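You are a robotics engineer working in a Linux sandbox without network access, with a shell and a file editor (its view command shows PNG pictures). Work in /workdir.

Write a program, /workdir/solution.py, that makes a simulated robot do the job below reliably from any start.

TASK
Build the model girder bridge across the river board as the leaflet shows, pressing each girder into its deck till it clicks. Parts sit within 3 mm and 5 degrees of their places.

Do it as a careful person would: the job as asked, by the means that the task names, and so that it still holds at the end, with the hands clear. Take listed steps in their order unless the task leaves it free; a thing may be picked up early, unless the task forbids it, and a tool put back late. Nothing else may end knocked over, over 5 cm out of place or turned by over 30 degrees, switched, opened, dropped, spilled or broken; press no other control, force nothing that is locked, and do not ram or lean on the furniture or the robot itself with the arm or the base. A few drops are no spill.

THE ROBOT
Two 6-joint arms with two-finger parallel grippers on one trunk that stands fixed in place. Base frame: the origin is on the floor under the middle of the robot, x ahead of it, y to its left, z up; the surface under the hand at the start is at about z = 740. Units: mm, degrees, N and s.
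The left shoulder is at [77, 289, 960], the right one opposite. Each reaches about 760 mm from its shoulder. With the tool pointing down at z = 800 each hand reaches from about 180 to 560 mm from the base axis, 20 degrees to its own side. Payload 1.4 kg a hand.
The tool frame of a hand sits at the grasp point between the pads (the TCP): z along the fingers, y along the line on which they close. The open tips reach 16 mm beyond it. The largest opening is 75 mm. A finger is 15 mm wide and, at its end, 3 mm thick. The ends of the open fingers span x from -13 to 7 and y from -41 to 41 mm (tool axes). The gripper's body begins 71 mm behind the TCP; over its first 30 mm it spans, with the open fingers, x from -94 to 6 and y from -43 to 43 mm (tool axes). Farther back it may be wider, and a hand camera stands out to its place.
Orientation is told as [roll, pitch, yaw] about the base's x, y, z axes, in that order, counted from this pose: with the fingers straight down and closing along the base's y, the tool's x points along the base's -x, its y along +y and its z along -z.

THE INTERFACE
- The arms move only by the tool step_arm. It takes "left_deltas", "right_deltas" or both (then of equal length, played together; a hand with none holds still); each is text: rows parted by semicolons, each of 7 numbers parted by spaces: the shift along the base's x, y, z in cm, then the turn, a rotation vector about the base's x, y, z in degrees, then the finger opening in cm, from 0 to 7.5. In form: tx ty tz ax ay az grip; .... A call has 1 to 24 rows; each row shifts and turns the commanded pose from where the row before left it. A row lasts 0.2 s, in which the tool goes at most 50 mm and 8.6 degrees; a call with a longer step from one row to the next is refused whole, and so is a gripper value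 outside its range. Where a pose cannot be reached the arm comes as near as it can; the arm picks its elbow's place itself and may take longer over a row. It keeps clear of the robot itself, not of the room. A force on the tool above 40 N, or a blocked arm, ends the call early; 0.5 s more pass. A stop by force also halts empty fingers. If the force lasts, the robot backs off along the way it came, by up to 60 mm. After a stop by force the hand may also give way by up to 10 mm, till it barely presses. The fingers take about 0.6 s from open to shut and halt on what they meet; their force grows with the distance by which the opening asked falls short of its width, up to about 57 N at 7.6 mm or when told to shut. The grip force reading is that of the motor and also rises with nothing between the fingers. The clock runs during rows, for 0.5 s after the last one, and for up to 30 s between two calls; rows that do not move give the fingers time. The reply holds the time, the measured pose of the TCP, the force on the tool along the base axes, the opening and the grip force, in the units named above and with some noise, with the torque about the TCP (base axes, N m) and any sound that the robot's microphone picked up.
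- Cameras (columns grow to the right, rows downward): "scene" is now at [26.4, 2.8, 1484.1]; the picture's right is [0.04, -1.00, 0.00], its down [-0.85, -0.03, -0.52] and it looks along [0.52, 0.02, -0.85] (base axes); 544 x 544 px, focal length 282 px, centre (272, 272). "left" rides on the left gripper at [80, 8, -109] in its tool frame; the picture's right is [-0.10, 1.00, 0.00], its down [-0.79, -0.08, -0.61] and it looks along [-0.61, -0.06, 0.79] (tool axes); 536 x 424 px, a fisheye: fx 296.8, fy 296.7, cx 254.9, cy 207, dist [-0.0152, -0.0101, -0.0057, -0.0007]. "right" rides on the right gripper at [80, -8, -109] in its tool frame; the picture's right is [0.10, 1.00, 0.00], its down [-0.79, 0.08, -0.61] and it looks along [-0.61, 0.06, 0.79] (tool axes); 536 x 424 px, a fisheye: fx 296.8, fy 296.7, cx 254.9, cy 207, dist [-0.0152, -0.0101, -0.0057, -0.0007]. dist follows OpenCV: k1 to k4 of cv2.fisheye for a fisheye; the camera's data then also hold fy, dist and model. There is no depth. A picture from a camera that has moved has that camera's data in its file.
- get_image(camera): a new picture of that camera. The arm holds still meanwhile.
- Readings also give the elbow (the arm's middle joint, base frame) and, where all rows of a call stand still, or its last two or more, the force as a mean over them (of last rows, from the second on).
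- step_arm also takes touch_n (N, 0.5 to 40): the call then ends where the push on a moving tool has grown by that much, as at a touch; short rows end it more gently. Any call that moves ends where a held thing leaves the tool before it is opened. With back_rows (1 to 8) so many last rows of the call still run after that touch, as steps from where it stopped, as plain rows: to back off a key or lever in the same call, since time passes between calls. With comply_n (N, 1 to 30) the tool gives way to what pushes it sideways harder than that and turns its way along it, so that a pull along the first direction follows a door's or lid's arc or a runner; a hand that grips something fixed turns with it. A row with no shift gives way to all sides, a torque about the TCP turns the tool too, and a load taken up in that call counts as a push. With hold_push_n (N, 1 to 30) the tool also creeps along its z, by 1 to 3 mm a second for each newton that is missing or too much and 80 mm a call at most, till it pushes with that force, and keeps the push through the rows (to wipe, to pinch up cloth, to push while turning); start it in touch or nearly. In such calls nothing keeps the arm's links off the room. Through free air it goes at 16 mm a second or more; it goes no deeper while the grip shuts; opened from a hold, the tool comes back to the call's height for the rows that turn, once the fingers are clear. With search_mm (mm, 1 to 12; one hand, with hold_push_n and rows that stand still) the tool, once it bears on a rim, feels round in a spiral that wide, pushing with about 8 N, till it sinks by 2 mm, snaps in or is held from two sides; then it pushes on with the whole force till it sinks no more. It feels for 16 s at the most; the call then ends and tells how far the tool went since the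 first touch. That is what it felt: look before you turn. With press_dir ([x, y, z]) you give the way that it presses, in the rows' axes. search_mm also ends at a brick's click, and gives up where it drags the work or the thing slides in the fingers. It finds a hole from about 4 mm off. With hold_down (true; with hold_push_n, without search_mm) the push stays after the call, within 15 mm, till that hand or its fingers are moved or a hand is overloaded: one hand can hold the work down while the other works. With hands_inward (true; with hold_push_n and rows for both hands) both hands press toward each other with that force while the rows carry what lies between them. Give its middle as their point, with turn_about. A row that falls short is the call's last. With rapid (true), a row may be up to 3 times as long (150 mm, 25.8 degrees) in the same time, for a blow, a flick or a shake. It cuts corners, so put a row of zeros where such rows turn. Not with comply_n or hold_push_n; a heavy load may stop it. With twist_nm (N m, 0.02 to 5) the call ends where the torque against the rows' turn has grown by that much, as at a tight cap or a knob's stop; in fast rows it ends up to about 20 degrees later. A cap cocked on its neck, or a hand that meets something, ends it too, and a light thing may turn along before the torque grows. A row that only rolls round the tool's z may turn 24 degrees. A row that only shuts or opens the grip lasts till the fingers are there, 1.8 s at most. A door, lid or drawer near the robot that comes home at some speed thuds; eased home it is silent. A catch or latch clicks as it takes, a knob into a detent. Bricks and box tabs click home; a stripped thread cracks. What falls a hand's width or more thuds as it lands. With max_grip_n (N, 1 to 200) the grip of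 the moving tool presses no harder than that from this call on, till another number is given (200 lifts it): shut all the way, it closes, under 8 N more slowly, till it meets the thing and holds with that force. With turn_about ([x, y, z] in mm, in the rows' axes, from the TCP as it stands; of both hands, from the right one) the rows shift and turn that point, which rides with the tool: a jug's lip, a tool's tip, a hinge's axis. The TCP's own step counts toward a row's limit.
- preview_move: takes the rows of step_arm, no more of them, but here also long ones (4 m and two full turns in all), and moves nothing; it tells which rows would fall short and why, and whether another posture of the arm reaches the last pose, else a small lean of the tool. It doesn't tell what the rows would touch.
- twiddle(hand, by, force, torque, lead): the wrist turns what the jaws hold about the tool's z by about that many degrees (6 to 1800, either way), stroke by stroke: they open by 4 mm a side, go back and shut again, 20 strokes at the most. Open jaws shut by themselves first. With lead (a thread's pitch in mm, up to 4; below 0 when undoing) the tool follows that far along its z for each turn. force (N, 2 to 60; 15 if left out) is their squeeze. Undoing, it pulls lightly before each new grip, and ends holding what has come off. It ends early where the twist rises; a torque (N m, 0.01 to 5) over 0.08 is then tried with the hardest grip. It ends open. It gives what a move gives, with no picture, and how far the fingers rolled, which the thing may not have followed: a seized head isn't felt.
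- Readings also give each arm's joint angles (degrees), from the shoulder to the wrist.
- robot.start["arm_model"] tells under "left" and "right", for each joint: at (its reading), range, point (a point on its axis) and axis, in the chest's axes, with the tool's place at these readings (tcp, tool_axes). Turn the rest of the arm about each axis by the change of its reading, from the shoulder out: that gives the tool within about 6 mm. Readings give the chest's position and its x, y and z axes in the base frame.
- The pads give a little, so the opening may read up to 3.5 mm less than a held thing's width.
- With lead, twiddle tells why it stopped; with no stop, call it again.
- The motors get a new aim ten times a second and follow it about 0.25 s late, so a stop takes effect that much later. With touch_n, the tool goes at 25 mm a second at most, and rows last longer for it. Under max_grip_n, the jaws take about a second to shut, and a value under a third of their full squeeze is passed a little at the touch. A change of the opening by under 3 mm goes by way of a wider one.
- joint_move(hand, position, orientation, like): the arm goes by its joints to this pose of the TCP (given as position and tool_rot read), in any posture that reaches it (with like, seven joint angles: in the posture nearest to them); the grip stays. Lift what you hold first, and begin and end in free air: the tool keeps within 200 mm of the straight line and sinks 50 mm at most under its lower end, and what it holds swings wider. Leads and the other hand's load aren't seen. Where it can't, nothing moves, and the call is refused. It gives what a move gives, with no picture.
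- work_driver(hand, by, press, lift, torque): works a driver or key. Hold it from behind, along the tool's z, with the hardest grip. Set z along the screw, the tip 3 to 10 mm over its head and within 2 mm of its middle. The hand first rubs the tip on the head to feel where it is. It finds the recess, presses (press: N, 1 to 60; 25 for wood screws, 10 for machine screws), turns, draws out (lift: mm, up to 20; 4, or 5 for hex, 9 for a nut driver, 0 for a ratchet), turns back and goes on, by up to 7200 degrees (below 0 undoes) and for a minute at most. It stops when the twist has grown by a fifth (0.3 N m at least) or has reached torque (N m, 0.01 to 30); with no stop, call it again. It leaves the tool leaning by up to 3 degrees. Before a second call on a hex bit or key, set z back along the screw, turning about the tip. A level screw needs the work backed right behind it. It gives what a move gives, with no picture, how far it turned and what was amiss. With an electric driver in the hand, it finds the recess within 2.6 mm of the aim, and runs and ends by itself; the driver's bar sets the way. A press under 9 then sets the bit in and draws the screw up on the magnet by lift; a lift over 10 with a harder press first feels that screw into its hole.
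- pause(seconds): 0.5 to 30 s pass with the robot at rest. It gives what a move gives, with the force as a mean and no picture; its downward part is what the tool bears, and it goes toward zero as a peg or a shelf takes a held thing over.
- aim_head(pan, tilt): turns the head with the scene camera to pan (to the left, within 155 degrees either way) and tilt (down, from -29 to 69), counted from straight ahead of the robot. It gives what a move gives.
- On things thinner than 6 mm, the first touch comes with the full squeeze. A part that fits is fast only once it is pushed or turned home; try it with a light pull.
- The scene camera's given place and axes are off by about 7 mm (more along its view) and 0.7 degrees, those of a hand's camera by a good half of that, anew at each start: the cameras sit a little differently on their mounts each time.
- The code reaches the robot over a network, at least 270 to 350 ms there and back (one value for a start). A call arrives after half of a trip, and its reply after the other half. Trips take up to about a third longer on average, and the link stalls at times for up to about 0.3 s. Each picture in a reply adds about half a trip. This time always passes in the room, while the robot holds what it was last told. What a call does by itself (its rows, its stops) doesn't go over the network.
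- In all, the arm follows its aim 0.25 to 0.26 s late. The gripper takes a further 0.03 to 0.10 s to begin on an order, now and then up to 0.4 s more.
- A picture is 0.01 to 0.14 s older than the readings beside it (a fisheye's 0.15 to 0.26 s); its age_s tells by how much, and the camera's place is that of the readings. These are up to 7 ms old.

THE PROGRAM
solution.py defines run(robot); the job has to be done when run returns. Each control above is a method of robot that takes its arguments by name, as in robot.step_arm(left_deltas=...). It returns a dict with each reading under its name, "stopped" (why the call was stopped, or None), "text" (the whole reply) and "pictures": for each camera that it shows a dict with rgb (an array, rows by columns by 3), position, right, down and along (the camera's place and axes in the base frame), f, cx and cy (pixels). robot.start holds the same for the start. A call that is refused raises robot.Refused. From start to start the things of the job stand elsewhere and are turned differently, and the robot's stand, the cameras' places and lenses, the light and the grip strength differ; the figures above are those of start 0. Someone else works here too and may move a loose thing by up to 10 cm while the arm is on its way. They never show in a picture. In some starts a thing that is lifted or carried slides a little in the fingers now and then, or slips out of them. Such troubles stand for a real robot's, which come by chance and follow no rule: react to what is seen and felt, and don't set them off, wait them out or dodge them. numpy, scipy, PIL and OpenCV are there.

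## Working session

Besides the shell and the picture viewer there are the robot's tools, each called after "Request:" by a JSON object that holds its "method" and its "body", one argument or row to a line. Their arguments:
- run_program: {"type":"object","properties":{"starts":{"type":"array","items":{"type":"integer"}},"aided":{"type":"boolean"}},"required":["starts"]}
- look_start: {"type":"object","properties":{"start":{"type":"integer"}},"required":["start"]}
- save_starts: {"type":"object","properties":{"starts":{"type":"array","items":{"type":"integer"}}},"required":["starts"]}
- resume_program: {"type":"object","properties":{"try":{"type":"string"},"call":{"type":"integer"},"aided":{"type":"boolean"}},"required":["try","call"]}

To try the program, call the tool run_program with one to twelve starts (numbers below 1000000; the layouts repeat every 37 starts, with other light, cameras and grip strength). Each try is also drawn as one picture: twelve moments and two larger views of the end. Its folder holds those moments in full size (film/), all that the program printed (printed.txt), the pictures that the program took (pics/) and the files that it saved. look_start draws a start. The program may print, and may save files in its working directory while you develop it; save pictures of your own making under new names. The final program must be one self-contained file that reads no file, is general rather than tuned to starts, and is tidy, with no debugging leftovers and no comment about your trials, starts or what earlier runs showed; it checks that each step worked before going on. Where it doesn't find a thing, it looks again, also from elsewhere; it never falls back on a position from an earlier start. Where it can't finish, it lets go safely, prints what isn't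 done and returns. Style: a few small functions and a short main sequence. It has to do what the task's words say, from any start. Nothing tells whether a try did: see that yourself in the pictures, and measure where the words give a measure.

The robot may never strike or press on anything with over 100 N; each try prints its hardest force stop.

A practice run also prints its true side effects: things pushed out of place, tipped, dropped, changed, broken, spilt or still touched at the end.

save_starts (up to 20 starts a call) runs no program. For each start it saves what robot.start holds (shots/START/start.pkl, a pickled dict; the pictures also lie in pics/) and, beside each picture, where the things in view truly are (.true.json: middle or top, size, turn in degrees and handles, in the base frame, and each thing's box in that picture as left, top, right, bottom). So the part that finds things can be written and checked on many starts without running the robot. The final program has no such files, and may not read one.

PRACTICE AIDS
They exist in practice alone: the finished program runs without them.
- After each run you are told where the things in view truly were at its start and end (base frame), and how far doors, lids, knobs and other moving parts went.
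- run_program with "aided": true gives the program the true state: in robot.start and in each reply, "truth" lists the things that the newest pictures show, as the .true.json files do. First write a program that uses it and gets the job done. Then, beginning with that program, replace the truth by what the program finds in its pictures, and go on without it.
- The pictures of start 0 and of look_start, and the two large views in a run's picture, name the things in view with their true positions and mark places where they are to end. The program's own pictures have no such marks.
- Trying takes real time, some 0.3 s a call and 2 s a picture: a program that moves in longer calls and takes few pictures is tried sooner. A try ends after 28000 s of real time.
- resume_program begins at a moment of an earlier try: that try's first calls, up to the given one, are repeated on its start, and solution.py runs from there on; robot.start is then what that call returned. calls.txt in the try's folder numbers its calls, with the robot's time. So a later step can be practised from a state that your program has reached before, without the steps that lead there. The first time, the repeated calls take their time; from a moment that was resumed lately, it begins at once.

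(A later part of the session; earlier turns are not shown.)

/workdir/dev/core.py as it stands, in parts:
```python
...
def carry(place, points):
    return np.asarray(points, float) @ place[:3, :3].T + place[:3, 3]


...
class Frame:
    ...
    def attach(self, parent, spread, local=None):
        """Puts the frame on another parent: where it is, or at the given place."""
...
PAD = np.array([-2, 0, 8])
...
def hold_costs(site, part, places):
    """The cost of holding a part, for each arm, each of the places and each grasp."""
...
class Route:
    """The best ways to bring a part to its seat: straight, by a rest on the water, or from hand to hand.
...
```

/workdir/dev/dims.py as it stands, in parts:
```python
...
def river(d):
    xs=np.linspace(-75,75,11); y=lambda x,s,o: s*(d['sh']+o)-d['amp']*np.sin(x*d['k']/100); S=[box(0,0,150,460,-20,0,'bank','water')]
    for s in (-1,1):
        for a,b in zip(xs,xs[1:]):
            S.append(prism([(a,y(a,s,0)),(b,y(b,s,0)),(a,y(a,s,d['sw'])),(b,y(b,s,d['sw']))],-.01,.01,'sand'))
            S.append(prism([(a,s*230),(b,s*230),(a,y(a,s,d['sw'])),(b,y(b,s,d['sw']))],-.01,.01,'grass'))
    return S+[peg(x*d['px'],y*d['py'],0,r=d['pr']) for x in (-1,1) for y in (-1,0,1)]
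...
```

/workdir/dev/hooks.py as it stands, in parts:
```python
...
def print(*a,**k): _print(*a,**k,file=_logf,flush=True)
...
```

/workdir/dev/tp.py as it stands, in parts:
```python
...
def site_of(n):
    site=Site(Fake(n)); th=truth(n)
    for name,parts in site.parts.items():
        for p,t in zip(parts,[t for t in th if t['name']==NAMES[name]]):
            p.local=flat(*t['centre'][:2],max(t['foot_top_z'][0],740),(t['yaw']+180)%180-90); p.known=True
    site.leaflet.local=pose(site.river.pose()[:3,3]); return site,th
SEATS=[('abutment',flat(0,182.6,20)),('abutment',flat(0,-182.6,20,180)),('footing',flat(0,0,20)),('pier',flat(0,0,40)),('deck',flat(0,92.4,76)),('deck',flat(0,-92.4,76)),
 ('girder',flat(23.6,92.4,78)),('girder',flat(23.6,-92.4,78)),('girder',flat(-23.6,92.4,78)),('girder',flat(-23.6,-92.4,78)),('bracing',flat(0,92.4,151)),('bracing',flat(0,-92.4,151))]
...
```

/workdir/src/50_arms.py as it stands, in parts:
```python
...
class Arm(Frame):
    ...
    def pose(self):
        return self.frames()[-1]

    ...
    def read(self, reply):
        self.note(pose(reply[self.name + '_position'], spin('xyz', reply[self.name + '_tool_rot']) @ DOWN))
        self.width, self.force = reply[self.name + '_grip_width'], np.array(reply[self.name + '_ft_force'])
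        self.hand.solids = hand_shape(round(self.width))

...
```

```bash
cd /workdir; for s in 4 22; do echo "#### $s"; grep -v '  move\|swing\|^  #' runs/021_start$s/log.txt | cut -c1-200 | awk '/== install girder/{n++} n>0 || /Trying|TEXT|STOP/' ; done
```

```text
#### 4
== install girder [23.5 0 2] call 268 t 605.1 cpu 145
  take girder 0 118 0.5 [-1 0 0] [0 -0.8 -0.6] [0 4.8 73.7]
  route seat 0.34404937148535153
   EXP 1 hover [0.5 -2.7 9.5 0.2 -0.3 0] down [-0.1 -0.2 2.3 0.4 -0.2 0] tabs [2.7 1.9] clicks 0 [0.1 0.3 1.9] lean [0 -0.8 -0.6]
   TEXT 298 ['heard: snap']
Trying again: the river board is not where it was.
   TRUTH [([481.0, -116.0, 872.0], 92.0, 5), ([351.0, -380.0, 787.0], -92.0, 0), ([400.0, -382.0, 787.0], -92.0, 0), ([450.0, -384.0, 787.0], -92.0, 0)]
   TRUTH [([481.0, -116.0, 900.0], 92.0, 5), ([351.0, -380.0, 787.0], -92.0, 0), ([400.0, -382.0, 787.0], -92.0, 0), ([450.0, -384.0, 787.0], -92.0, 0)]
== install girder [23.5 0 2] call 304 t 693.8 cpu 161
  route seat 0.3625287227247702
Trying again: the river board is not where it was.
   TRUTH [([481.0, -115.0, 875.0], 91.0, 4), ([351.0, -380.0, 787.0], -92.0, 0), ([400.0, -382.0, 787.0], -92.0, 0), ([450.0, -384.0, 787.0], -92.0, 0)]
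   TRUTH [([481.0, -114.0, 900.0], 91.0, 5), ([351.0, -380.0, 787.0], -92.0, 0), ([400.0, -382.0, 787.0], -92.0, 0), ([450.0, -384.0, 787.0], -92.0, 0)]
== install girder [23.5 0 2] call 319 t 730.6 cpu 169
  route seat 0.3796878128156985
Trying again: the river board is not where it was.
   TRUTH [([477.0, -114.0, 875.0], 92.0, 0), ([351.0, -380.0, 787.0], -92.0, 0), ([400.0, -382.0, 787.0], -92.0, 0), ([450.0, -384.0, 787.0], -92.0, 0)]
   TRUTH [([479.0, -114.0, 901.0], 92.0, 0), ([351.0, -380.0, 787.0], -92.0, 0), ([400.0, -382.0, 787.0], -92.0, 0), ([450.0, -384.0, 787.0], -92.0, 0)]
== install girder [23.5 0 2] call 334 t 767.9 cpu 177
  route seat 0.37684756672316116
Trying again: the river board is not where it was.
   TRUTH [([478.0, -114.0, 874.0], 91.0, 0), ([351.0, -380.0, 787.0], -92.0, 0), ([400.0, -382.0, 787.0], -92.0, 0), ([450.0, -384.0, 787.0], -92.0, 0)]
   TRUTH [([478.0, -114.0, 900.0], 91.0, 0), ([351.0, -380.0, 787.0], -92.0, 0), ([400.0, -382.0, 787.0], -92.0, 0), ([450.0, -384.0, 787.0], -92.0, 0)]
== install girder [23.5 0 2] call 349 t 805.4 cpu 185
  route seat 0.4056249365412592
   hover [0.1 0.6 11.9 0.4 -0.1 -0.2]
   down [-3.1 4 6.8 0.9 -0.8 0.8] [0.1 0 0.9 -1.1 -2 0.3] [-2.6 -0.2 4]
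   hover [0 -0.8 10.3 -0.2 0.1 0]
   down [0.3 -14.3 1 -0.4 -1.1 0.1] [0.1 -0.2 -0.1 0.3 -0.4 0] [0 0.6 -0.2]
   press 3 [-1.3 -2.3 -0.8 0.3 0 -0.1] [0.4 0.3 -0.6 0.3 -2.2 0.4] [2 -3.6 3.4]
   press 6 [-0.6 -2.1 -2 0.1 0.4 -0.1] [0.3 0 0.1 -0.1 -3.7 0.4] [-0.9 -5.5 6.8]
   press 10 [-0.6 -2.4 -3.6 0.1 0.5 -0.3] [0.4 0.3 -0.1 0.5 -6 0.1] [2.9 -6.2 8.8]
   press 15 [-0.4 -4.4 -7.1 -0.6 0.6 -0.7] [0.5 0.5 -0.3 1.1 -8.3 -0.1] [3.5 -7.1 11.3]
   press 22 [-0.1 -4.8 -8.8 -1.4 1.1 -0.5] [0.4 0.5 0.7 0.4 -11.7 0] [-1.1 -7.2 18.8]
   hover [-0.9 -0.1 9.6 0 0.1 -0.1]
   down [-2.2 -2.3 5.7 -4.3 -0.3 -2.2] [0 0.1 0.1 0.1 0 0.4] [0.5 -0.3 1]
   press 3 [0.1 0.1 -1.1 -0.7 -0.3 0.1] [-0.1 0.2 0 0.3 -1 -0.1] [-5 1.1 3.1]
   press 6 [0.3 -0.4 -2.2 -0.8 0 0.2] [-0.1 0.2 0.5 -0.5 -2.6 0] [-3.3 1.1 4.9]
   press 10 [0.7 -0.9 -3.6 -0.8 -0.2 0.1] [0 0.4 0.3 -0.1 -4.9 0] [1.2 0.3 9.4]
   press 15 [0.6 -1.6 -4.4 -0.8 0 0] [0.1 0.4 0.7 -0.6 -7.9 0.1] [4.5 2.3 10.3]
   press 22 [0.1 0 -5.7 -1.1 0.2 0.2] [-0.2 0.7 0.9 -0.9 -11.8 -0.1] [0.9 1.2 15.4]
Trying again: the river board is not where it was.
   TRUTH [([473.0, -118.0, 878.0], 94.0, 3), ([351.0, -380.0, 787.0], -92.0, 0), ([400.0, -382.0, 787.0], -92.0, 0), ([450.0, -384.0, 787.0], -92.0, 0)]
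   TRUTH [([474.0, -119.0, 907.0], 94.0, 3), ([351.0, -380.0, 787.0], -92.0, 0), ([400.0, -382.0, 787.0], -92.0, 0), ([450.0, -384.0, 787.0], -92.0, 0)]
== install girder [23.5 0 2] call 402 t 907.7 cpu 208
  route seat 0.528497328662339
Trying again: the river board is not where it was.
   TRUTH [([480.0, -99.0, 977.0], 93.0, 4), ([351.0, -380.0, 787.0], -92.0, 0), ([400.0, -382.0, 787.0], -92.0, 0), ([450.0, -384.0, 787.0], -92.0, 0)]
right [6.1 2.5 -2.8 -0.3 -1.2 -0.2] [-0.5 0.3 0.3 0.1 2.3 -0.1 0 0.2 0 0 0 0 0.1 0.5 0.1 0.1 0.3 -0.1] [4.3 0.5 -7.3 0.1 -0.5 -0.1]
left [17.6 5.1 -5.2 0.7 -1 -0.1] [-0.2 0 0.2 2.9 0.3 2.2 0 0 0 0 -0.1 0 -0.1 0.5 0 0.3 0 0.1] [-0.2 -2.6 5 0.4 -0.4 0.2]
#### 22
   STOP 192 stopped in row 4 (right hand): the held thing left the tool; the commanded pose is now the measured one
   TEXT 192 ['stopped in row 4 (right hand): the held thing left the tool; the commanded pose is now the measured one']
Trying again: the right arm was stopped: stopped in row 4 (right hand): the held thing left the tool; the commanded pose is now the measured one.
== install girder [23.5 0 2] call 264 t 619.9 cpu 148
  take girder 1 97 0.4 [1 0 0] [0 -0.9 -0.5] [0 7.9 69.3]
  route seat 0.2641073805053717
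   EXP 1 hover [1.9 -0.8 13 -0.4 -0.5 0.1] down [0.8 -1.4 9.2 0 0.1 -0.1] tabs [9.1 9.2] clicks 0 [0.7 -0.7 5.4] lean [0 -0.9 -0.5]
   TEXT 300 ['heard: snap']
   EXP 2 hover [0 -0.8 13.7 0.8 4.6 0] down [-0.6 -0.3 1.6 -0.2 0.4 -0.2] tabs [1.4 1.8] clicks 1 [2.1 -1.3 0.4] lean [0 -0.9 -0.5]
   left [0 0.5 0.9 0.2 -0.1 0.1]
== install girder [23.5 0 2] call 305 t 713.5 cpu 168
  take girder 1 97 10.2 [1 0 0] [0 -0.9 -0.5] [0 7.9 69.3]
  route seat 6.502805321630501
   EXP 2 hover [-2.2 -2.1 10.1 0.9 5 -0.1] down [0 -1 2.5 0.7 0.2 0.1] tabs [3.2 1.9] clicks 1 [6.7 0.7 0.7] lean [0 -0.9 -0.5]
   TEXT 341 ['heard: snap']
   EXP 0 hover [-1.1 -0.4 9.6 0 0.4 0.2] down [-0.2 -0.4 1.1 -0.1 0.1 -0.2] tabs [1 1.3] clicks 2 [5.9 0.9 1.6] lean [0 -0.9 -0.5]
   left [0 0.5 0.8 0.1 -0.2 -0.2]
== install girder [-23.5 0 2] call 346 t 806.2 cpu 192
  take girder 0 102 1.9 [-1 0 0] [0 0.5 -0.9] [0 -5.7 72.9]
  route seat 0.9548635902527051
   EXP 0 hover [-0.2 0.2 9.4 0 0.2 0] down [-1.8 -0.2 8.8 -0.2 0.5 -0.1] tabs [8.6 9] clicks 2 [6.8 2.7 7] lean [-0.1 0.5 -0.9]
   EXP 1 hover [1.1 -2.5 9.6 -0.1 0 -0.1] down [-2.3 0.1 8.7 -0.1 0.5 0] tabs [8.6 8.9] clicks 2 [4.2 2.3 7.7] lean [0 0.5 -0.9]
   EXP 2 hover [-2.2 -2.9 10.3 0.9 5.2 -0.4] down [0.8 0.7 6.1 0.6 0.3 -0.1] tabs [6.7 5.5] clicks 2 [-7.2 -3.4 -0.6] lean [0 0.5 -0.9]
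   EXP 0 hover [-1 1.3 9.7 -0.1 0.2 0.2] down [-1.1 0.4 8.9 -0.2 0.5 0] tabs [8.7 9.1] clicks 2 [4.2 2 7.4] lean [0 0.5 -0.9]
   EXP 1 hover [0 -1.2 9.9 -0.1 0.1 0.2] down [-0.6 -0.1 8.7 -0.3 0 -0.3] tabs [8.4 9] clicks 2 [-7.1 -3.2 0.7] lean [0 0.5 -0.9]
   EXP 2 hover [-0.4 -3.2 9.9 1.4 4.8 0] down [0.4 0.1 3.5 0.8 0.4 -0.1] tabs [4.3 2.7] clicks 2 [-7.4 -3.2 -1.5] lean [0 0.5 -0.9]
   hover [-0.5 1.4 9.3 0.2 -0.1 0.2]
   down [-1.2 -0.7 3.3 -0.2 0.1 -0.1] [-0.1 0.2 -0.3 0.5 -0.2 -0.1] [3.5 0.9 1.1]
   TEXT 427 ['heard: snap']
   press 3 [-1.1 0.2 0 0 0 -0.1] [-0.1 0.6 -0.5 0.9 -0.4 -0.1] [6.7 1.8 7.1]
   left [-0.3 -0.3 0.9 -0.1 0.3 -0.3]
== install girder [-23.5 0 2] call 431 t 978.5 cpu 243
  take girder 1 285 38.6 [0 0 -1] [0.9 -0.5 0] [-7.9 28.3 67.5]
  route meeting 35.84142545962645
  take girder 0 22 14.5 [-1 0 0] [0 0.9 -0.3] [0 -34.2 67.9]
Trying again: the girder slipped out of the fingers.
   TRUTH [([556.0, -16.0, 859.0], -89.0, 0), ([553.0, 169.0, 859.0], -89.0, 0), ([509.0, -17.0, 859.0], -89.0, 0), ([385.0, -14.0, 890.0], -149.0, 12)]
   TRUTH [([557.0, -16.0, 859.0], -89.0, 0), ([553.0, 169.0, 859.0], -89.0, 0), ([510.0, -17.0, 859.0], -89.0, 0), ([418.0, -35.0, 760.0], -134.0, 88)]
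== install girder [-23.5 0 2] call 459 t 1053.0 cpu 254
  take girder 0 239 2.6 [0 0 -1] [0.9 0.3 0] [-6.8 -30.6 67.5]
  route seat 1.1943298280421781
Trying again: the river board is not where it was.
   TRUTH [([557.0, -16.0, 859.0], -89.0, 0), ([553.0, 169.0, 859.0], -89.0, 0), ([510.0, -17.0, 859.0], -89.0, 0), ([504.0, 166.0, 875.0], -88.0, 0)]
   TRUTH [([557.0, -16.0, 859.0], -89.0, 0), ([553.0, 169.0, 859.0], -89.0, 0), ([510.0, -17.0, 859.0], -89.0, 0), ([505.0, 166.0, 902.0], -88.0, 1)]
== install girder [-23.5 0 2] call 486 t 1118.7 cpu 267
  route seat 1.1897164168291263
Trying again: the deck is not where it was.
   TRUTH [([557.0, -16.0, 859.0], -89.0, 0), ([553.0, 169.0, 859.0], -89.0, 0), ([510.0, -17.0, 859.0], -89.0, 0), ([507.0, 166.0, 875.0], -89.0, 1)]
   TRUTH [([557.0, -16.0, 859.0], -89.0, 0), ([553.0, 169.0, 859.0], -89.0, 0), ([510.0, -17.0, 859.0], -89.0, 0), ([507.0, 167.0, 904.0], -89.0, 1)]
== install girder [-23.5 0 2] call 499 t 1151.5 cpu 277
  route seat 1.1873612261761148
Trying again: the deck is not where it was.
   TRUTH [([557.0, -16.0, 859.0], -89.0, 0), ([553.0, 169.0, 859.0], -89.0, 0), ([510.0, -17.0, 859.0], -89.0, 0), ([506.0, 167.0, 875.0], -88.0, 1)]
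   TRUTH [([557.0, -16.0, 859.0], -89.0, 0), ([553.0, 169.0, 859.0], -89.0, 0), ([510.0, -17.0, 859.0], -89.0, 0), ([507.0, 168.0, 903.0], -88.0, 1)]
== install girder [-23.5 0 2] call 512 t 1182.3 cpu 286
  route seat 1.1989061821289122
Trying again: the deck is not where it was.
   TRUTH [([557.0, -16.0, 859.0], -89.0, 0), ([553.0, 169.0, 859.0], -89.0, 0), ([510.0, -17.0, 859.0], -89.0, 0), ([506.0, 167.0, 875.0], -88.0, 1)]
right [14.4 3.2 -6.9 -0.4 -1 0] [0 0.4 -0.5 2.9 2.2 -0.1 0 0 0 0 0.1 0.1 -0.1 0.4 0.2 0.4 -0.1 0] [1.5 -6.9 -2.6 0.4 -0.5 -0.2]
left [3 6.8 -2.7 0.2 -1.2 0.1] [0.2 0.5 0.1 1.1 1.2 -0.9 0 -0.1 0 -0.1 0 -0.1 -0.2 0.8 0.2 0.4 0.2 0.1] [2.9 -0.9 -5.1 0 -0.2 0]
```

```bash
cd /workdir && echo '#### 13'; grep -v '  move\|swing\|^  #' runs/021_start13/log.txt | cut -c1-200 | awk '/== install girder/{n++} n>0 || /Trying|TEXT|STOP/' ; tail -14 runs/021_start13/log.txt | cut -c1-200; echo '#### 5';  awk '/== install deck \[0 92/{n++} n==1' runs/021_start5/log.txt | cut -c1-200; echo '#### 22'; awk '/call 431/{n++} n==1' runs/021_start22/log.txt | cut -c1-200 | head -75
```

```text
#### 13
Trying again: the river board is not where it was.
== install girder [23.5 0 2] call 239 t 538.0 cpu 140
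  take girder 0 119 0.5 [1 0 0] [0 0.8 -0.6] [0 -4.8 73.7]
  route seat 0.4280809905687575
   EXP 1 hover [-0.4 -2.3 9.3 -0.1 0.1 -0.1] down [-0.2 -0.5 4.5 0 -0.1 0.1] tabs [4.5 4.4] clicks 0 [-0.1 0.1 0.7] lean [0 0.8 -0.6]
   EXP 2 hover [-2.2 -2.6 10.5 1.1 5.3 -0.1] down [2 0.7 8.8 -0.6 -0.6 0] tabs [8.3 9.4] clicks 0 [6.5 -1.5 5.7] lean [0 0.8 -0.6]
   EXP 0 hover [-0.2 -0.2 7.9 0.2 0 0] down [0.2 -0.4 4.5 0.2 0.2 0.1] tabs [4.6 4.3] clicks 0 [0.2 -0.2 1.7] lean [0 0.8 -0.6]
   EXP 1 hover [-0.2 -2.1 10.8 0.1 -0.1 0] down [0.1 -0.7 5 -0.1 -0.1 0] tabs [4.9 5.1] clicks 0 [0.9 1 1.6] lean [0 0.8 -0.6]
   EXP 2 hover [-2.6 -2.1 9.7 1.1 5.2 0] down [1.9 1.3 9.5 -0.9 0.1 0.2] tabs [8.7 10.4] clicks 0 [5.9 -0.8 6.8] lean [0 0.8 -0.6]
   EXP 0 hover [-0.3 -0.1 11.3 0.1 0 0.2] down [0.3 -0.7 5.1 0.3 0 0.2] tabs [5.4 4.8] clicks 0 [0 0.4 1.2] lean [0 0.8 -0.6]
   hover [-0.8 -0.2 10.5 0.1 0.1 0.1]
   down [-0.1 -0.2 1.6 -0.1 0.2 -0.1] [0 0 -0.5 0.9 -1 -0.3] [2.6 0.3 1]
   TEXT 321 ['heard: snap']
   press 3 [0 0.6 -0.4 0.3 0.3 0] [0 0 0.2 0.2 -2.1 -0.1] [4.5 -1.9 5.7]
   left [0.2 0.6 0.6 0 0.2 -0.1]
== install girder [23.5 0 2] call 325 t 702.4 cpu 181
  take girder 0 98 2.4 [-1 0 0] [0 0.8 -0.6] [0 -7.4 70.6]
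  route seat 1.5291049293763466
right [1.6 1.6 -1.4 -0.2 -0.9 0.1] [0.3 0.4 0.4 -0.6 1.9 0.4 -0.1 0.1 0.1 0.1 -0.1 -0.2 0.1 0.3 0 0.5 0 0] [-3.8 1 6.3 -0.2 -0.2 -0.2]
left [-3.4 3.8 -2.5 0.4 -0.9 0.2] [0.4 0 0.3 0.8 0.7 1.1 0.2 -0.1 0 0 0.1 0.1 0.1 0.5 0 0.4 0 0.2] [1.2 0.2 4.1 -0.3 -0.1 0.3]
  #331 girder ok 0.38/4 0.40/5 0.39/4 d[0.1 0 0.1 0 -0.1 -0.1] err[3.1 8.6 0.2 0.8]
  move right 332 calls 1 miss [0 -0.3 0.7 0 0.1 -0.4]
  #333 girder ok 0.46/11 0.49/13 0.49/12 d[-0.4 0.4 0.1 0.1 0.1 -0.2] err[3.1 8.6 0.2 0.6]
  move right 334 calls 1 miss [-0.2 0.2 0.8 0.1 -0.3 -0.1]
  #337 girder ok 0.74/21 0.74/21 0.74/21 d[0.2 0 0.2 0.1 0.2 0] err[3.2 8.6 0.6 0.5]
  route seat 1.5291049293763466
  swing right 339 at [521.9 81.1 985.5] miss [23 17.7 39 3.4 -5.7 0.6] q [30 64 -69 70 41 -48]
  #340 river board ok 0.08/-295 0.08/-245 0.08/-224 0.10/-161 0.08/-361 0.13/-38 0.57/80 0.56/78 0.56/79 d[-1.9 4.9 1.5 0.4 0 0.1] err[-1.8 11.6 0.4 0.8]
  #340 river board ok 0.57/90 0.56/89 0.57/90 d[0 0.1 0 0 0 0] err[-1.8 11.6 0.4 0.8]
  swing left 342 at [449.5 138.3 1001.9] miss [1.8 0.7 0.3 0 -0.5 -0.3] q [-21 18 -9 52 -11 15]
  #343 river board ok 0.65/353 0.65/354 0.65/354 d[-1.6 -2.4 -1.1 0 0.2 -0.1] err[-1.8 11.3 0.4 0.9]
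  #343 girder ok 0.78/149 0.78/149 0.77/148 d[-1.2 2.3 -2.1 0 0 0] err[-3.8 11.7 0.9 0.8]
right [1.6 1.6 -1.4 -0.2 -0.9 0.1] [0.3 0.4 0.4 -0.6 1.9 0.4 -0.1 0.1 0.1 0.1 -0.1 -0.2 0.1 0.3 0 0.5 0 0] [-3.8 1 6.3 -0.2 -0.2 -0.2]
left [-3.4 3.8 -2.5 0.4 -0.9 0.2] [0.4 0 0.3 0.8 0.7 1.1 0.2 -0.1 0 0 0.1 0.1 0.1 0.5 0 0.4 0 0.2] [1.2 0.2 4.1 -0.3 -0.1 0.3]
#### 5
== install deck [0 92.2 76] call 261 t 574.5 cpu 133
  take deck 1 149 2.9 [1 0 0] [0 -0.8 -0.6] [0 22.4 16.1]
  swing right 263 at [270 -440 975] miss [-0.5 -1 -1.8 0.3 0.6 -1] q [-33 5 9 72 1 -1]
  swing left 265 at [422.5 -74.9 801.1] miss [-2.6 -0.2 -1.7 -0.5 0.2 0.1] q [-35 45 4 7 -41 40]
  #266 deck ok 0.54/35 0.68/78 0.50/22 0.45/6 0.18/-78 0.53/32 0.67/76 0.67/76 0.54/33 d[0 -1.9 1.5 -0.3 0.1 -0.1] err[-6.8 -7.5 0.1 -1.5]
  #266 deck ok 0.67/82 0.67/82 0.68/83 d[0 -0.1 0 0 0.1 0] err[-6.8 -7.5 0.2 -1.5]
  move left 268 calls 2 miss [1.1 0.6 0.7 0.2 -0.2 0.1]
  #269 deck ok 0.64/71 0.64/70 0.64/71 d[0.8 0.3 0.5 0 0 0.1] err[-6.8 -7.5 0.2 -1.5]
  move left 270 calls 1 miss [1 -0.7 -0.7 0.3 -0.1 0.1]
  #271 deck ok 0.54/35 0.54/35 0.54/35 d[-0.5 -0.3 0.3 -0.1 0.1 0] err[-6.9 -7.4 0.2 -1.5]
  move left 273 calls 2 miss [-0.2 0.1 0.7 -0.1 0.1 -0.1]
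  #276 deck ok 0.53/54 0.53/54 0.52/53 d[0.6 0.6 0.4 0 0.1 0.4] err[-4.8 -6.6 1.6 -1.1]
  route seat 0.37693948027523166
  swing left 277 at [551.7 79.9 864.6] miss [-2.2 0.3 -2.5 -0.4 0.3 -0.2] q [-12 58 -40 59 -51 72]
  #278 river board ok 0.47/12 0.04/-174 0.03/-243 0.08/-121 0.46/11 0.05/-521 0.47/12 0.47/12 0.47/12 d[0.5 0.7 0.2 0.1 0.1 0.5] err[-3.4 -10.1 0.9 -2.1]
  #278 river board ok 0.47/19 0.47/18 0.47/18 d[0 0 0 0 0 0] err[-3.4 -10.1 0.9 -2.1]
  #278 deck ok 0.12/-43 0.49/22 0.49/22 d[0.1 0.8 -3.1 4.3 -0.4 0] err[-1.6 -9.8 1.8 -1.5]
  #280 river board ok 0.44/9 0.44/9 0.44/9 d[1 0.4 1 0 -0.2 0.1] err[-3.5 -10.1 0.9 -2]
  #280 deck ok 0.50/23 0.50/22 0.50/22 d[0 0 -0.1 0 0 0] err[-1 -9.4 1.3 -1.2]
  move left 281 calls 1 miss [0.6 1.1 -1.1 0.2 0.1 -0.1]
  move left 282 calls 1 miss [-1 0.4 -3.7 0.2 0.2 -0.2]
  move left 283 calls 1 miss [-1.4 0.4 -2.1 0.5 -0.1 0.2]
   hover [1.3 -0.4 12.8 -0.5 0.1 -0.2]
  #285 river board NO 0.29/-16 0.34/-10 0.36/-6 d[0 0 0 0 0 0] err
Trying again: the river board is not where it was.
   TRUTH [([553.0, 64.0, 835.0], -92.0, 2), ([547.0, -116.0, 823.0], -92.0, 0)]
   TRUTH [([552.0, 67.0, 856.0], -92.0, 1), ([547.0, -116.0, 823.0], -92.0, 0)]
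#### 22
== install girder [-23.5 0 2] call 431 t 978.5 cpu 243
  take girder 1 285 38.6 [0 0 -1] [0.9 -0.5 0] [-7.9 28.3 67.5]
  swing right 433 at [270 -440 975] miss [-0.3 -1.8 -3.6 0 0.6 -0.6] q [-36 3 11 73 -2 -1]
  swing left 434 at [489.7 -226.8 814.9] miss [-2.6 0.3 1.2 -0.3 -0.4 0] q [-54 79 -15 -64 25 -90]
  #435 rack ok 0.00/-6 0.00/-6 0.39/-12 0.71/128 0.17/-112 0.10/-107 0.70/125 0.69/122 0.69/120 d[-0.5 -2.1 4 -0.6 -0.1 0.1] err[6.5 10.2 0.5 0.4]
  #435 rack ok 0.73/142 0.73/143 0.73/141 d[0 -0.1 0 0 0 0] err[6.5 10.2 0.5 0.5]
  #435 girder ok 0.77/162 0.77/162 0.77/162 d[0 0 0 0 0 0] err[6.2 11.3 0.8 0.5]
  move left 437 calls 2 miss [0 -0.3 0.3 0.3 0 -0.1]
  #438 girder ok 0.71/145 0.73/152 0.73/153 d[1.9 1.3 0.9 0.1 -0.1 0.2] err[6.3 11.4 0.8 0.5]
  move left 440 calls 2 miss [0.1 0.1 1 -0.1 -0.1 0.1]
  #441 girder ok 0.44/48 0.51/70 0.52/79 d[4.2 0.1 1 -0.2 0.1 -0.6] err[4.6 11.2 0.8 -0.2]
  move left 442 calls 1 miss [1.1 -0.2 1.1 -0.2 0 0.1]
  #445 girder ok 0.61/108 0.62/111 0.65/124 d[-1 0.5 0.3 0 3.8 0.4] err[5 10.3 3.6 0.3]
  route meeting 35.84142545962645
  swing left 446 at [403.4 24.4 920.5] miss [-4.4 1.5 5.8 -2.2 -7.9 -0.4] q [-17 51 28 -86 -73 -101]
  swing right 447 at [317.8 -53.7 1001] miss [0.6 1.5 0.1 0.4 -0.1 0.4] q [45 -2 13 46 -3 3]
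  #448 river board ok 0.55/192 0.56/195 0.56/198 d[-1.2 -1 -0.9 -0.1 0.3 0] err[4.5 12.8 0.7 0.7]
  #448 girder ok 0.29/0 0.77/36 0.78/35 d[-1.2 1.9 -2.4 3.9 3.8 -0.2] err[3.4 12.3 -3.1 -0.3]
  take girder 0 22 14.5 [-1 0 0] [0 0.9 -0.3] [0 -34.2 67.9]
  swing right 449 at [327.4 -48 940.5] miss [1.2 -0.7 -0.2 0.1 0 -0.1] q [47 -19 60 -17 -12 19]
Trying again: the girder slipped out of the fingers.
   TRUTH [([556.0, -16.0, 859.0], -89.0, 0), ([553.0, 169.0, 859.0], -89.0, 0), ([509.0, -17.0, 859.0], -89.0, 0), ([385.0, -14.0, 890.0], -149.0, 12)]
  swing right 456 at [270 -440 975] miss [-0.1 1.9 0.4 0.5 -0.1 0.4] q [-36 4 12 72 -3 0]
  swing left 458 at [347.3 72 979.5] miss [-1 1.5 -3.6 0.6 0.4 -0.1] q [-39 12 0 56 -2 -2]
  #459 river board ok 0.62/396 0.62/397 0.62/397 d[-2.2 -0.3 -2.3 0.2 0.3 -0.3] err[4.6 12.3 0.7 0.7]
  #459 girder ok 0.70/78 0.72/73 0.48/15 0.59/28 0.45/7 0.52/24 0.14/-110 0.14/-106 0.14/-112 d[17.7 -54.6 -84.4 64.4 36.9 7.7] err[4.3 10.3 0.1 53.4]
   TRUTH [([557.0, -16.0, 859.0], -89.0, 0), ([553.0, 169.0, 859.0], -89.0, 0), ([510.0, -17.0, 859.0], -89.0, 0), ([418.0, -35.0, 760.0], -134.0, 88)]
== install girder [-23.5 0 2] call 459 t 1053.0 cpu 254
  take girder 0 239 2.6 [0 0 -1] [0.9 0.3 0] [-6.8 -30.6 67.5]
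  swing left 460 at [270 440 975] miss [-0.8 -1.5 2.7 -0.2 -0.5 0.4] q [32 5 11 73 0 -1]
  swing right 461 at [405.8 -78.8 812.4] miss [0.6 -0.4 -0.7 0.2 -0.6 0] q [33 26 22 17 2 -12]
  #462 girder ok 0.71/89 0.72/90 0.47/12 0.50/14 0.70/86 0.72/91 0.71/88 0.71/89 0.71/90 d[-0.8 0.4 -1.3 -0.5 0.1 0.2] err[4.6 10.4 -0.3 46.4]
  #462 girder ok 0.71/94 0.71/94 0.71/94 d[0 0 0 -0.1 0 0] err[4.6 10.4 -0.3 45.7]
  move right 464 calls 2 miss [-0.4 -1.2 0.3 0.1 0.3 -0.1]
  #465 girder ok 0.68/78 0.68/78 0.68/79 d[0.4 -0.4 -0.2 -0.1 -0.1 -0.1] err[4.6 10.3 -0.3 44.6]
  move right 467 calls 2 miss [-0.4 -0.2 -1 0.2 -0.2 -0.3]
  #468 girder ok 0.66/69 0.67/70 0.67/71 d[-0.1 -0.2 -1 -0.1 0 0] err[4.7 10.2 -0.5 44.5]
  move right 469 calls 1 miss [-0.5 0.2 -1.2 0 0.1 0]
  #472 girder ok 0.68/79 0.68/78 0.67/78 d[0.4 0 1.4 1.5 0.7 0.3] err[3.4 10.8 0.8 69.7]
  route seat 1.1943298280421781
  swing right 474 at [501.5 149.2 983.3] miss [-1.8 0.2 -3.7 -0.2 -0.3 -0.2] q [59 49 1 -54 -38 -90]
  #475 river board ok 0.10/-84 0.14/-9 0.11/-65 0.03/-9 0.00/-6 0.06/-29 0.56/121 0.56/122 0.56/122 d[-0.6 0.8 2.2 0.1 -0.1 0] err[4.1 12.9 0.7 0.7]
  #475 river board ok 0.56/139 0.56/139 0.56/140 d[-0.1 -0.1 0.1 0 0 0] err[4.1 12.9 0.7 0.7]
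  swing left 477 at [379.2 205.4 1038.4] miss [2.5 -0.5 -0.2 0.2 -0.1 0.1] q [-18 -4 7 56 -1 -2]
  #478 river board ok 0.55/101 0.55/103 0.56/104 d[-1.8 -1.2 -1.6 0 0.2 -0.2] err[4.2 12.8 0.7 0.7]
  #478 girder ok 0.56/35 0.57/36 0.57/37 d[-0.1 0.8 0.2 0.1 0 0.2] err[1.4 12.6 0.6 0.3]
  #480 river board ok 0.50/89 0.50/91 0.50/92 d[0.1 -0.4 0.2 0 0 0] err[4.2 12.7 0.7 0.8]
  #480 girder ok 0.50/31 0.52/33 0.52/34 d[-1.1 1.4 -0.5 0 0 0.3] err[1.9 11.3 -0.3 0.3]
  #481 river board NO 0.35/-45 0.35/-44 0.35/-45 d[0 0 0 0 0 0] err
Trying again: the river board is not where it was.
   TRUTH [([557.0, -16.0, 859.0], -89.0, 0), ([553.0, 169.0, 859.0], -89.0, 0), ([510.0, -17.0, 859.0], -89.0, 0), ([504.0, 166.0, 875.0], -88.0, 0)]
   TRUTH [([557.0, -16.0, 859.0], -89.0, 0), ([553.0, 169.0, 859.0], -89.0, 0), ([510.0, -17.0, 859.0], -89.0, 0), ([505.0, 166.0, 902.0], -88.0, 1)]
== install girder [-23.5 0 2] call 486 t 1118.7 cpu 267
  route seat 1.1897164168291263
  swing left 487 at [270 440 975] miss [2 2.2 -0.7 -0.2 -0.2 0.3] q [32 4 11 74 -1 -1]
  swing right 488 at [501.6 148.8 983.4] miss [-0.2 0.4 0.1 0.1 0.3 0.1] q [59 49 1 -55 -39 -91]
  #489 river board ok 0.55/121 0.27/-122 0.10/-379 0.12/-336 0.25/-156 0.13/-263 0.55/121 0.55/121 0.55/121 d[0.8 0.8 1.7 0.1 -0.1 0.1] err[4.2 12.5 0.8 0.8]
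  #489 river board ok 0.55/139 0.55/140 0.56/140 d[0 0 0 0 0 0] err[4.2 12.5 0.8 0.8]
  swing left 491 at [382 203.4 1042.1] miss [1.7 -1.4 1.3 0 -0.5 0.1] q [-18 -3 5 57 -1 -1]
  #492 river board ok 0.55/100 0.56/101 0.55/100 d[-1.6 -0.4 -1.7 0 0.2 -0.1] err[4.3 12.5 0.7 0.8]
  #492 girder ok 0.62/35 0.62/36 0.61/35 d[0 0.8 0.7 0.2 -0.1 0.1] err[1.3 12.3 0.5 0.9]
  #494 river board ok 0.50/88 0.50/89 0.50/90 d[0.3 0 0.3 0 0 0] err[4.3 12.4 0.7 0.8]
  #494 deck NO 0.17/-18 0.19/-16 d[0 0 0 0 0 0] err
Trying again: the deck is not where it was.
   TRUTH [([557.0, -16.0, 859.0], -89.0, 0), ([553.0, 169.0, 859.0], -89.0, 0), ([510.0, -17.0, 859.0], -89.0, 0), ([507.0, 166.0, 875.0], -89.0, 1)]
   TRUTH [([557.0, -16.0, 859.0], -89.0, 0), ([553.0, 169.0, 859.0], -89.0, 0), ([510.0, -17.0, 859.0], -89.0, 0), ([507.0, 167.0, 904.0], -89.0, 1)]
== install girder [-23.5 0 2] call 499 t 1151.5 cpu 277
  route seat 1.1873612261761148
  swing left 500 at [270 440 975] miss [1.2 -1.6 -2.3 -0.2 0.3 0.1] q [33 4 11 74 -1 -1]
  swing right 501 at [501.6 148.6 983.5] miss [-0.2 -1 -0.4 -0.4 0.4 0.1] q [59 49 1 -56 -39 -91]
  #502 river board ok 0.12/-146 0.09/-354 0.11/-159 0.08/-384 0.06/-469 0.11/-213 0.55/115 0.55/114 0.55/115 d[0.5 2.5 2.3 0.3 -0.2 0.2] err[4.2 12.5 0.8 0.8]
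  #502 river board ok 0.55/133 0.55/133 0.55/132 d[0 0 0 0 0 0] err[4.2 12.5 0.8 0.7]
  swing left 504 at [380.1 203.2 1040.9] miss [1.9 1.6 1.2 -0.3 -0.5 -0.1] q [-19 -3 6 57 0 -2]
  #505 river board ok 0.57/109 0.56/108 0.57/109 d[-1.4 -0.1 -1.3 0.1 0.2 -0.1] err[4.3 12.4 0.7 0.8]
  #505 girder ok 0.61/34 0.62/35 0.62/36 d[0.2 0.2 1.1 0.2 -0.1 0] err[1.5 12.3 -0.1 0.1]
```

```bash
cd /workdir && python - <<'E'
import cv2,numpy as np,re
L=open('runs/021_start13/log.txt').read().split('\n'); i=[k for k,l in enumerate(L) if 'Trying' in l][0]; print('\n'.join(l[:170] for l in L[i-10:i+2]))
n13=int(re.findall(r'#(\d+)',L[i-1])[0])
ims=[cv2.resize(cv2.imread('runs/021_start%d/o%03d.jpg'%a),(600,475),interpolation=cv2.INTER_AREA) for a in [(5,278),(5,285),(13,n13),(22,480),(22,481),(22,494),(22,297),(22,445),(22,448)] if __import__('os').path.exists('runs/021_start%d/o%03d.jpg'%a)]
while len(ims)%3: ims.append(ims[0]*0)
cv2.imwrite('v/a.png',np.vstack([np.hstack(ims[i:i+3]) for i in range(0,len(ims),3)]))
E
```

```text
  move left 190 calls 1 miss [-0.3 -0.3 0.1 0 0 -0.1]
  #191 deck ok 0.42/2 0.43/4 0.46/9 d[-1.5 -0.5 0.4 0.2 0.1 -0.2] err[-2 7.7 0 0.5]
  move left 192 calls 1 miss [-1.3 0.2 0.3 0.3 0.1 -0.1]
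  #195 deck ok 0.50/30 0.49/29 0.49/29 d[1.3 -0.4 0.3 0 -0.1 -0.1] err[-2 7.1 0.4 0.4]
  route seat 0.029490788000115974
  swing left 196 at [499.8 -72.2 865.3] miss [-2.7 -1 -4 0 0.6 -0.5] q [-32 54 -30 32 -41 43]
  #197 river board ok 0.12/-193 0.05/-290 0.06/-258 0.04/-301 0.05/-278 0.11/-206 0.46/27 0.46/27 0.46/27 d[0.8 -1.6 2.3 -0.2 -0.4 0.3] err[-2.3 11.3 0.6 0.9]
  #197 river board ok 0.46/40 0.46/40 0.46/41 d[0 0 0 0 0 0] err[-2.3 11.3 0.6 0.9]
  #197 deck ok 0.49/29 0.50/31 0.50/31 d[0 -0.1 0.1 -0.1 0 0] err[-0.1 13.1 0.7 1.1]
  #199 river board NO 0.38/-12 0.40/1 0.40/0 d[0 0 0 0 0 0] err
Trying again: the river board is not where it was.
   TRUTH [([501.0, -105.0, 839.0], -90.0, 1), ([267.0, 263.0, 753.0], -118.0, 0)]
```

View /workdir/v/a.png

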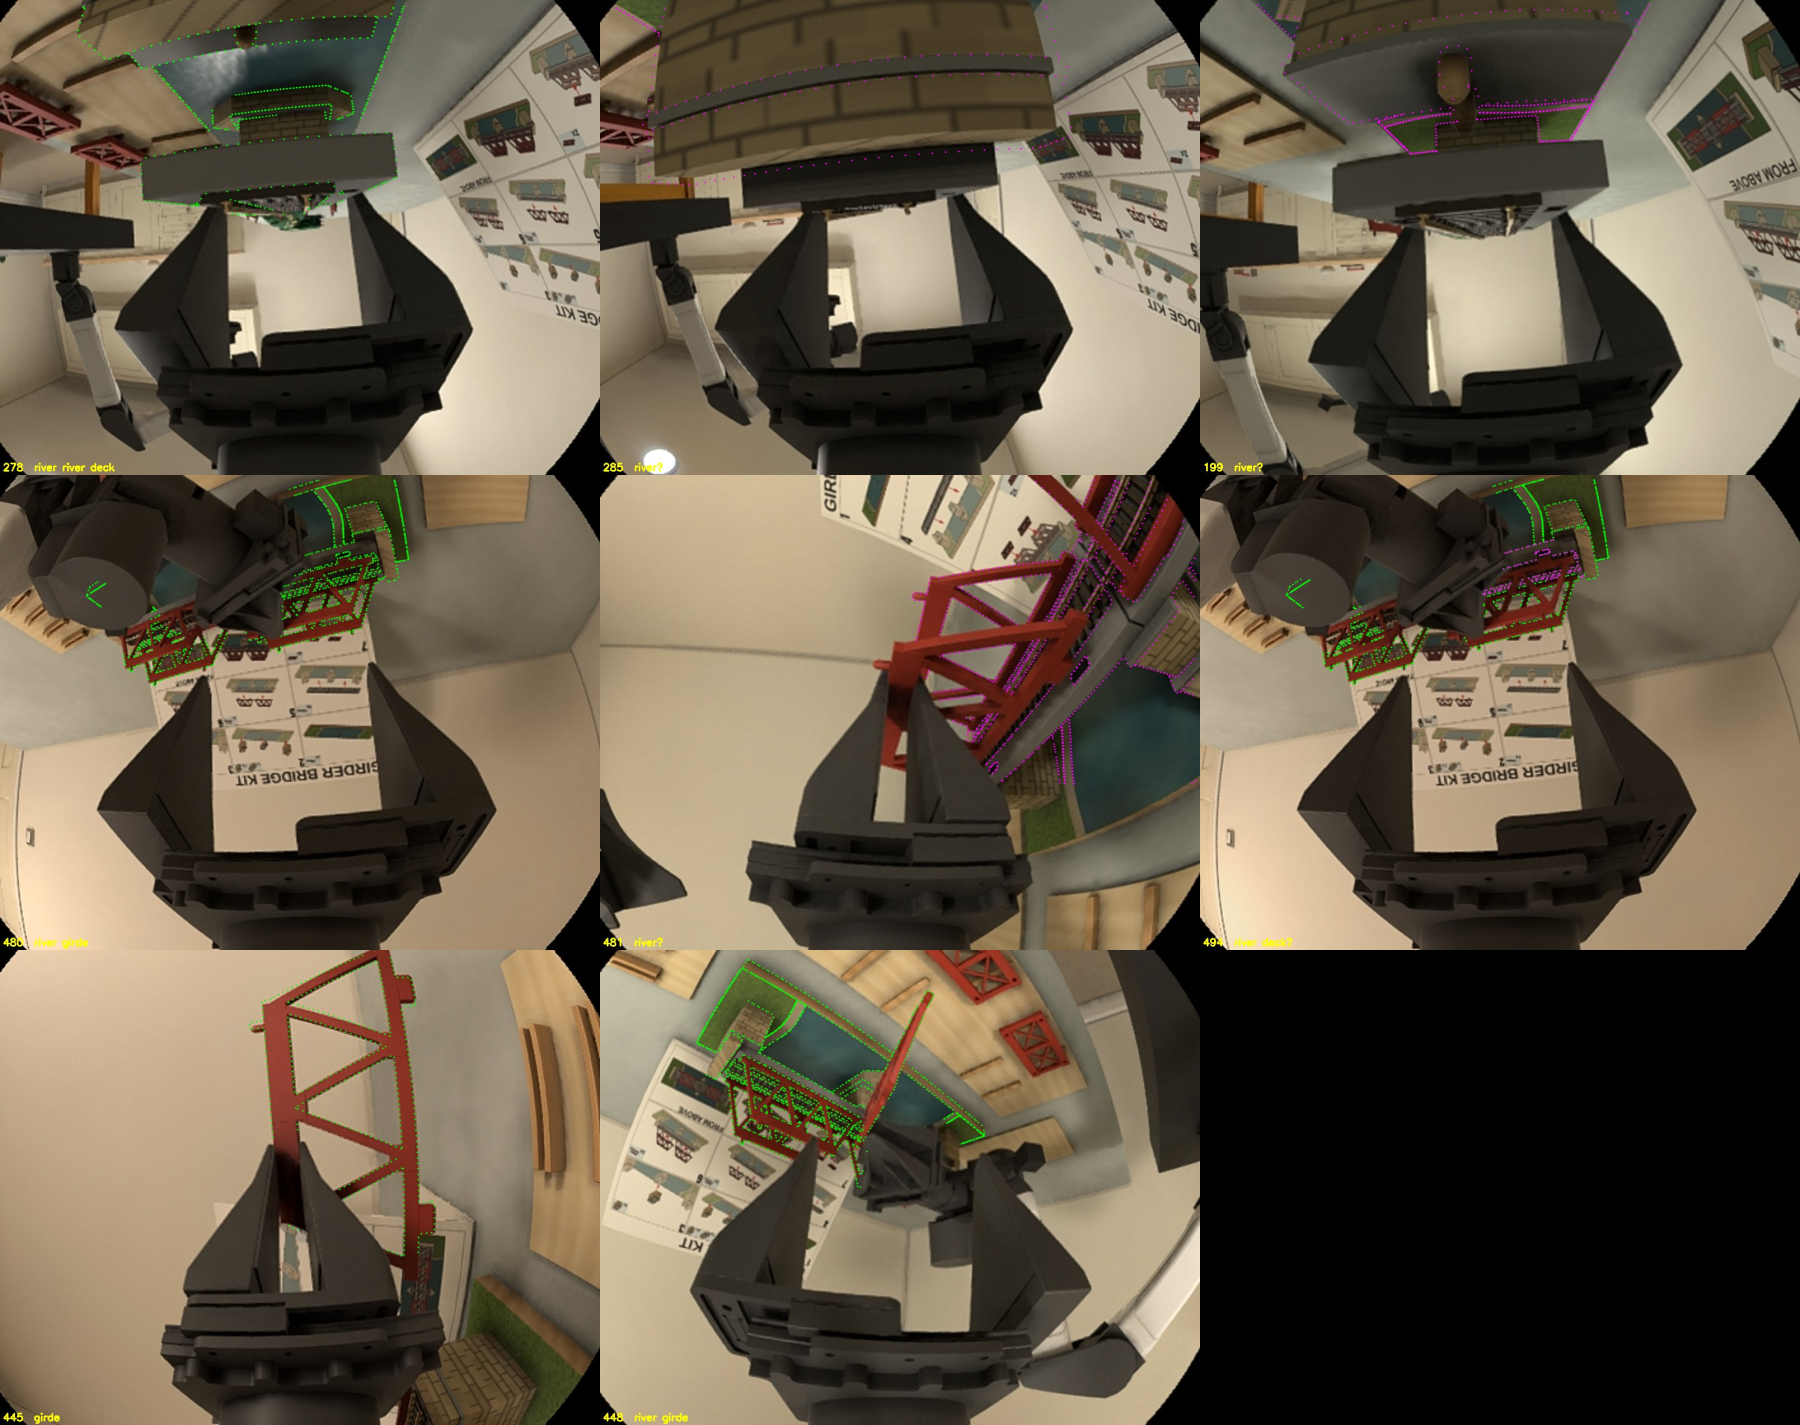

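```bash
cd /workdir/dev && cat > th.py <<'E'
from tp import *
n=int(sys.argv[1]); site,th=site_of(n)
site.river.local[0,3]=min(site.river.local[0,3],550)
used={k:list(v) for k,v in site.parts.items()}
used['girder'].sort(key=lambda p:-p.local[0,3])
for name,seat in SEATS[:8]+[SEATS[9]]:
    p=used[name].pop(); p.attach(site.river,0,seat); p.known=True
for p in site.parts['bracing']: p.local[0,3]-=50
p=used['girder'][0]; k=p.kind; print('girder at',p.local[:3,3], len(k.grasps))
r=Route(site,p,site.river,SEATS[8][1]); pk=hold_costs(site,p,p.pose()[None])[:,0]
def d(g): 
    G=k.grasps[g]; return '%3d pad %s close %s z %s x %s'%(g,carry(G,PAD),G[:3,1],G[:3,2],G[:3,0])
for a in 0,1:
    print('arm',a,'pick')
    for g in np.argsort(pk[a]+r.onward[a])[:6]: print(d(g),'%.1f %.1f'%(pk[a,g],r.onward[a,g]),r.stops[r.options[a,:,g].argmin()][0])
    print(' cheapest picks')
    for g in np.argsort(pk[a])[:60:6]: print(d(g),'%.1f %.1f'%(pk[a,g],r.onward[a,g]))
    print(' seats')
    s=r.options[a,:2].min(0)
    for g in np.argsort(s)[:40:5]: print(d(g),'%.1f'%s[g])
E
python th.py 22
```

```text
girder at [ 536. -290.  747.] 496
arm 0 pick
 32 pad [  0. -26.  67.] close [-1.  0.  0.] z [ 0.   0.3 -0.9] x [-0.  -0.9 -0.3] 2.5 35.7 meeting
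177 pad [ 0. 26. 67.] close [ 1. -0.  0.] z [-0.  -0.3 -0.9] x [ 0.   0.9 -0.3] 2.6 35.7 meeting
 30 pad [  0. -26.  67.] close [-1.  0.  0.] z [ 0.   0.5 -0.9] x [-0.  -0.9 -0.5] 5.5 35.1 meeting
175 pad [ 0. 26. 67.] close [ 1. -0.  0.] z [-0.  -0.5 -0.9] x [ 0.   0.9 -0.5] 6.0 35.1 meeting
 34 pad [  0. -26.  67.] close [-1.  0.  0.] z [ 0.   0.2 -1. ] x [-0.  -1.  -0.2] 1.5 41.9 meeting
179 pad [ 0. 26. 67.] close [ 1. -0.  0.] z [-0.  -0.2 -1. ] x [ 0.   1.  -0.2] 1.6 41.9 meeting
 cheapest picks
183 pad [ 0. 26. 67.] close [ 1. -0.  0.] z [ 0.   0.2 -1. ] x [0.  1.  0.2] 1.2 inf
109 pad [ 0.  0. 67.] close [ 1. -0.  0.] z [-0. -0. -1.] x [ 0.  1. -0.] 1.3 inf
 37 pad [  0. -26.  67.] close [ 1. -0.  0.] z [-0. -0. -1.] x [ 0.  1. -0.] 1.5 inf
110 pad [ 0.  0. 67.] close [-1.  0.  0.] z [-0.  -0.2 -1. ] x [-0.  -1.   0.2] 1.6 inf
 39 pad [  0. -26.  67.] close [ 1. -0.  0.] z [ 0.   0.2 -1. ] x [0.  1.  0.2] 2.1 inf
112 pad [ 0.  0. 67.] close [-1.  0.  0.] z [-0.  -0.3 -0.9] x [-0.  -0.9  0.3] 2.6 inf
 41 pad [  0. -26.  67.] close [ 1. -0.  0.] z [ 0.   0.3 -0.9] x [0.  0.9 0.3] 4.3 inf
189 pad [ 0. 26. 67.] close [ 1. -0.  0.] z [ 0.   0.6 -0.8] x [0.  0.8 0.6] 6.4 inf
476 pad [ 9.5 20.  40.5] close [0. 0. 1.] z [-0.6  0.8 -0. ] x [-0.8 -0.6  0. ] inf inf
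466 pad [ 9.5 20.  40.5] close [-0. -0. -1.] z [-0.8  0.6 -0. ] x [ 0.6  0.8 -0. ] inf inf
 seats
225 pad [  0.  -26.   67.5] close [-0. -0. -1.] z [-1.  -0.2  0. ] x [-0.2  1.  -0. ] 0.2
262 pad [ 0.  26.  67.5] close [0. 0. 1.] z [ 1. -0.  0.] x [ 0.  1. -0.] 0.3
277 pad [ 0.  26.  67.5] close [-0. -0. -1.] z [ 0.9  0.5 -0. ] x [ 0.5 -0.9  0. ] 0.6
169 pad [ 0. 26. 67.] close [ 1. -0.  0.] z [-0.  -0.9 -0.5] x [ 0.   0.5 -0.9] 0.7
282 pad [ 0.  26.  67.5] close [0. 0. 1.] z [-1.  0. -0.] x [-0. -1.  0.] 1.0
266 pad [ 0.  26.  67.5] close [0. 0. 1.] z [ 0.9  0.3 -0. ] x [-0.3  0.9 -0. ] 1.1
245 pad [  0.  -26.   67.5] close [-0. -0. -1.] z [ 1.  -0.2 -0. ] x [-0.2 -1.   0. ] 1.7
248 pad [  0.  -26.   67.5] close [0. 0. 1.] z [-0.9 -0.5  0. ] x [ 0.5 -0.9  0. ] 1.8
arm 1 pick
  0 pad [  0. -26.  67.] close [-1.  0.  0.] z [0. 0. 1.] x [0. 1. 0.] inf inf seat
  1 pad [  0. -26.  67.] close [ 1. -0.  0.] z [0. 0. 1.] x [-0. -1.  0.] inf inf seat
  2 pad [  0. -26.  67.] close [-1.  0.  0.] z [0.  0.2 1. ] x [ 0.   1.  -0.2] inf inf seat
  3 pad [  0. -26.  67.] close [ 1. -0.  0.] z [-0.  -0.2  1. ] x [-0.  -1.  -0.2] inf inf seat
  4 pad [  0. -26.  67.] close [-1.  0.  0.] z [0.  0.3 0.9] x [ 0.   0.9 -0.3] inf inf seat
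  5 pad [  0. -26.  67.] close [ 1. -0.  0.] z [-0.  -0.3  0.9] x [-0.  -0.9 -0.3] inf inf seat
 cheapest picks
285 pad [ 0.  26.  67.5] close [-0. -0. -1.] z [ 0.9 -0.5  0. ] x [-0.5 -0.9  0. ] 2.0 inf
477 pad [ 9.5 20.  40.5] close [-0. -0. -1.] z [ 0.6  0.8 -0. ] x [ 0.8 -0.6  0. ] inf inf
467 pad [ 9.5 20.  40.5] close [0. 0. 1.] z [ 0.6  0.8 -0. ] x [-0.8  0.6 -0. ] inf inf
457 pad [ 9.5 20.  40.5] close [-0. -0. -1.] z [-1.  -0.2  0. ] x [-0.2  1.  -0. ] inf inf
463 pad [ 9.5 20.  40.5] close [-0. -0. -1.] z [-0.9  0.3  0. ] x [ 0.3  0.9 -0. ] inf inf
453 pad [ 9.5 20.  40.5] close [-0. -0. -1.] z [-0.9 -0.5  0. ] x [-0.5  0.9 -0. ] inf inf
 27 pad [  0. -26.  67.] close [ 1. -0.  0.] z [-0.  -0.8 -0.6] x [ 0.   0.6 -0.8] inf 1.4
 17 pad [  0. -26.  67.] close [ 1. -0.  0.] z [-0.  -1.   0.2] x [-0.  -0.2 -1. ] inf inf
 23 pad [  0. -26.  67.] close [ 1. -0.  0.] z [-0.  -0.9 -0.3] x [ 0.   0.3 -0.9] inf inf
 13 pad [  0. -26.  67.] close [ 1. -0.  0.] z [-0.  -0.9  0.5] x [-0.  -0.5 -0.9] inf inf
 seats
 44 pad [  0. -26.  67.] close [-1.  0.  0.] z [-0.  -0.6 -0.8] x [-0.  -0.8  0.6] 0.5
 42 pad [  0. -26.  67.] close [-1.  0.  0.] z [-0.  -0.5 -0.9] x [-0.  -0.9  0.5] 0.7
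 46 pad [  0. -26.  67.] close [-1.  0.  0.] z [-0.  -0.8 -0.6] x [-0.  -0.6  0.8] 0.7
119 pad [ 0.  0. 67.] close [ 1. -0. -0.] z [ 0.   0.8 -0.6] x [0.  0.6 0.8] 0.8
100 pad [ 0.  0. 67.] close [-1.  0.  0.] z [ 0.   0.6 -0.8] x [-0.  -0.8 -0.6] 1.1
174 pad [ 0. 26. 67.] close [-1.  0.  0.] z [ 0.   0.5 -0.9] x [-0.  -0.9 -0.5] 1.2
120 pad [ 0.  0. 67.] close [-1.  0.  0.] z [-0.  -0.9 -0.5] x [-0.  -0.5  0.9] 1.3
103 pad [ 0.  0. 67.] close [ 1. -0.  0.] z [-0.  -0.5 -0.9] x [ 0.   0.9 -0.5] 1.5
```

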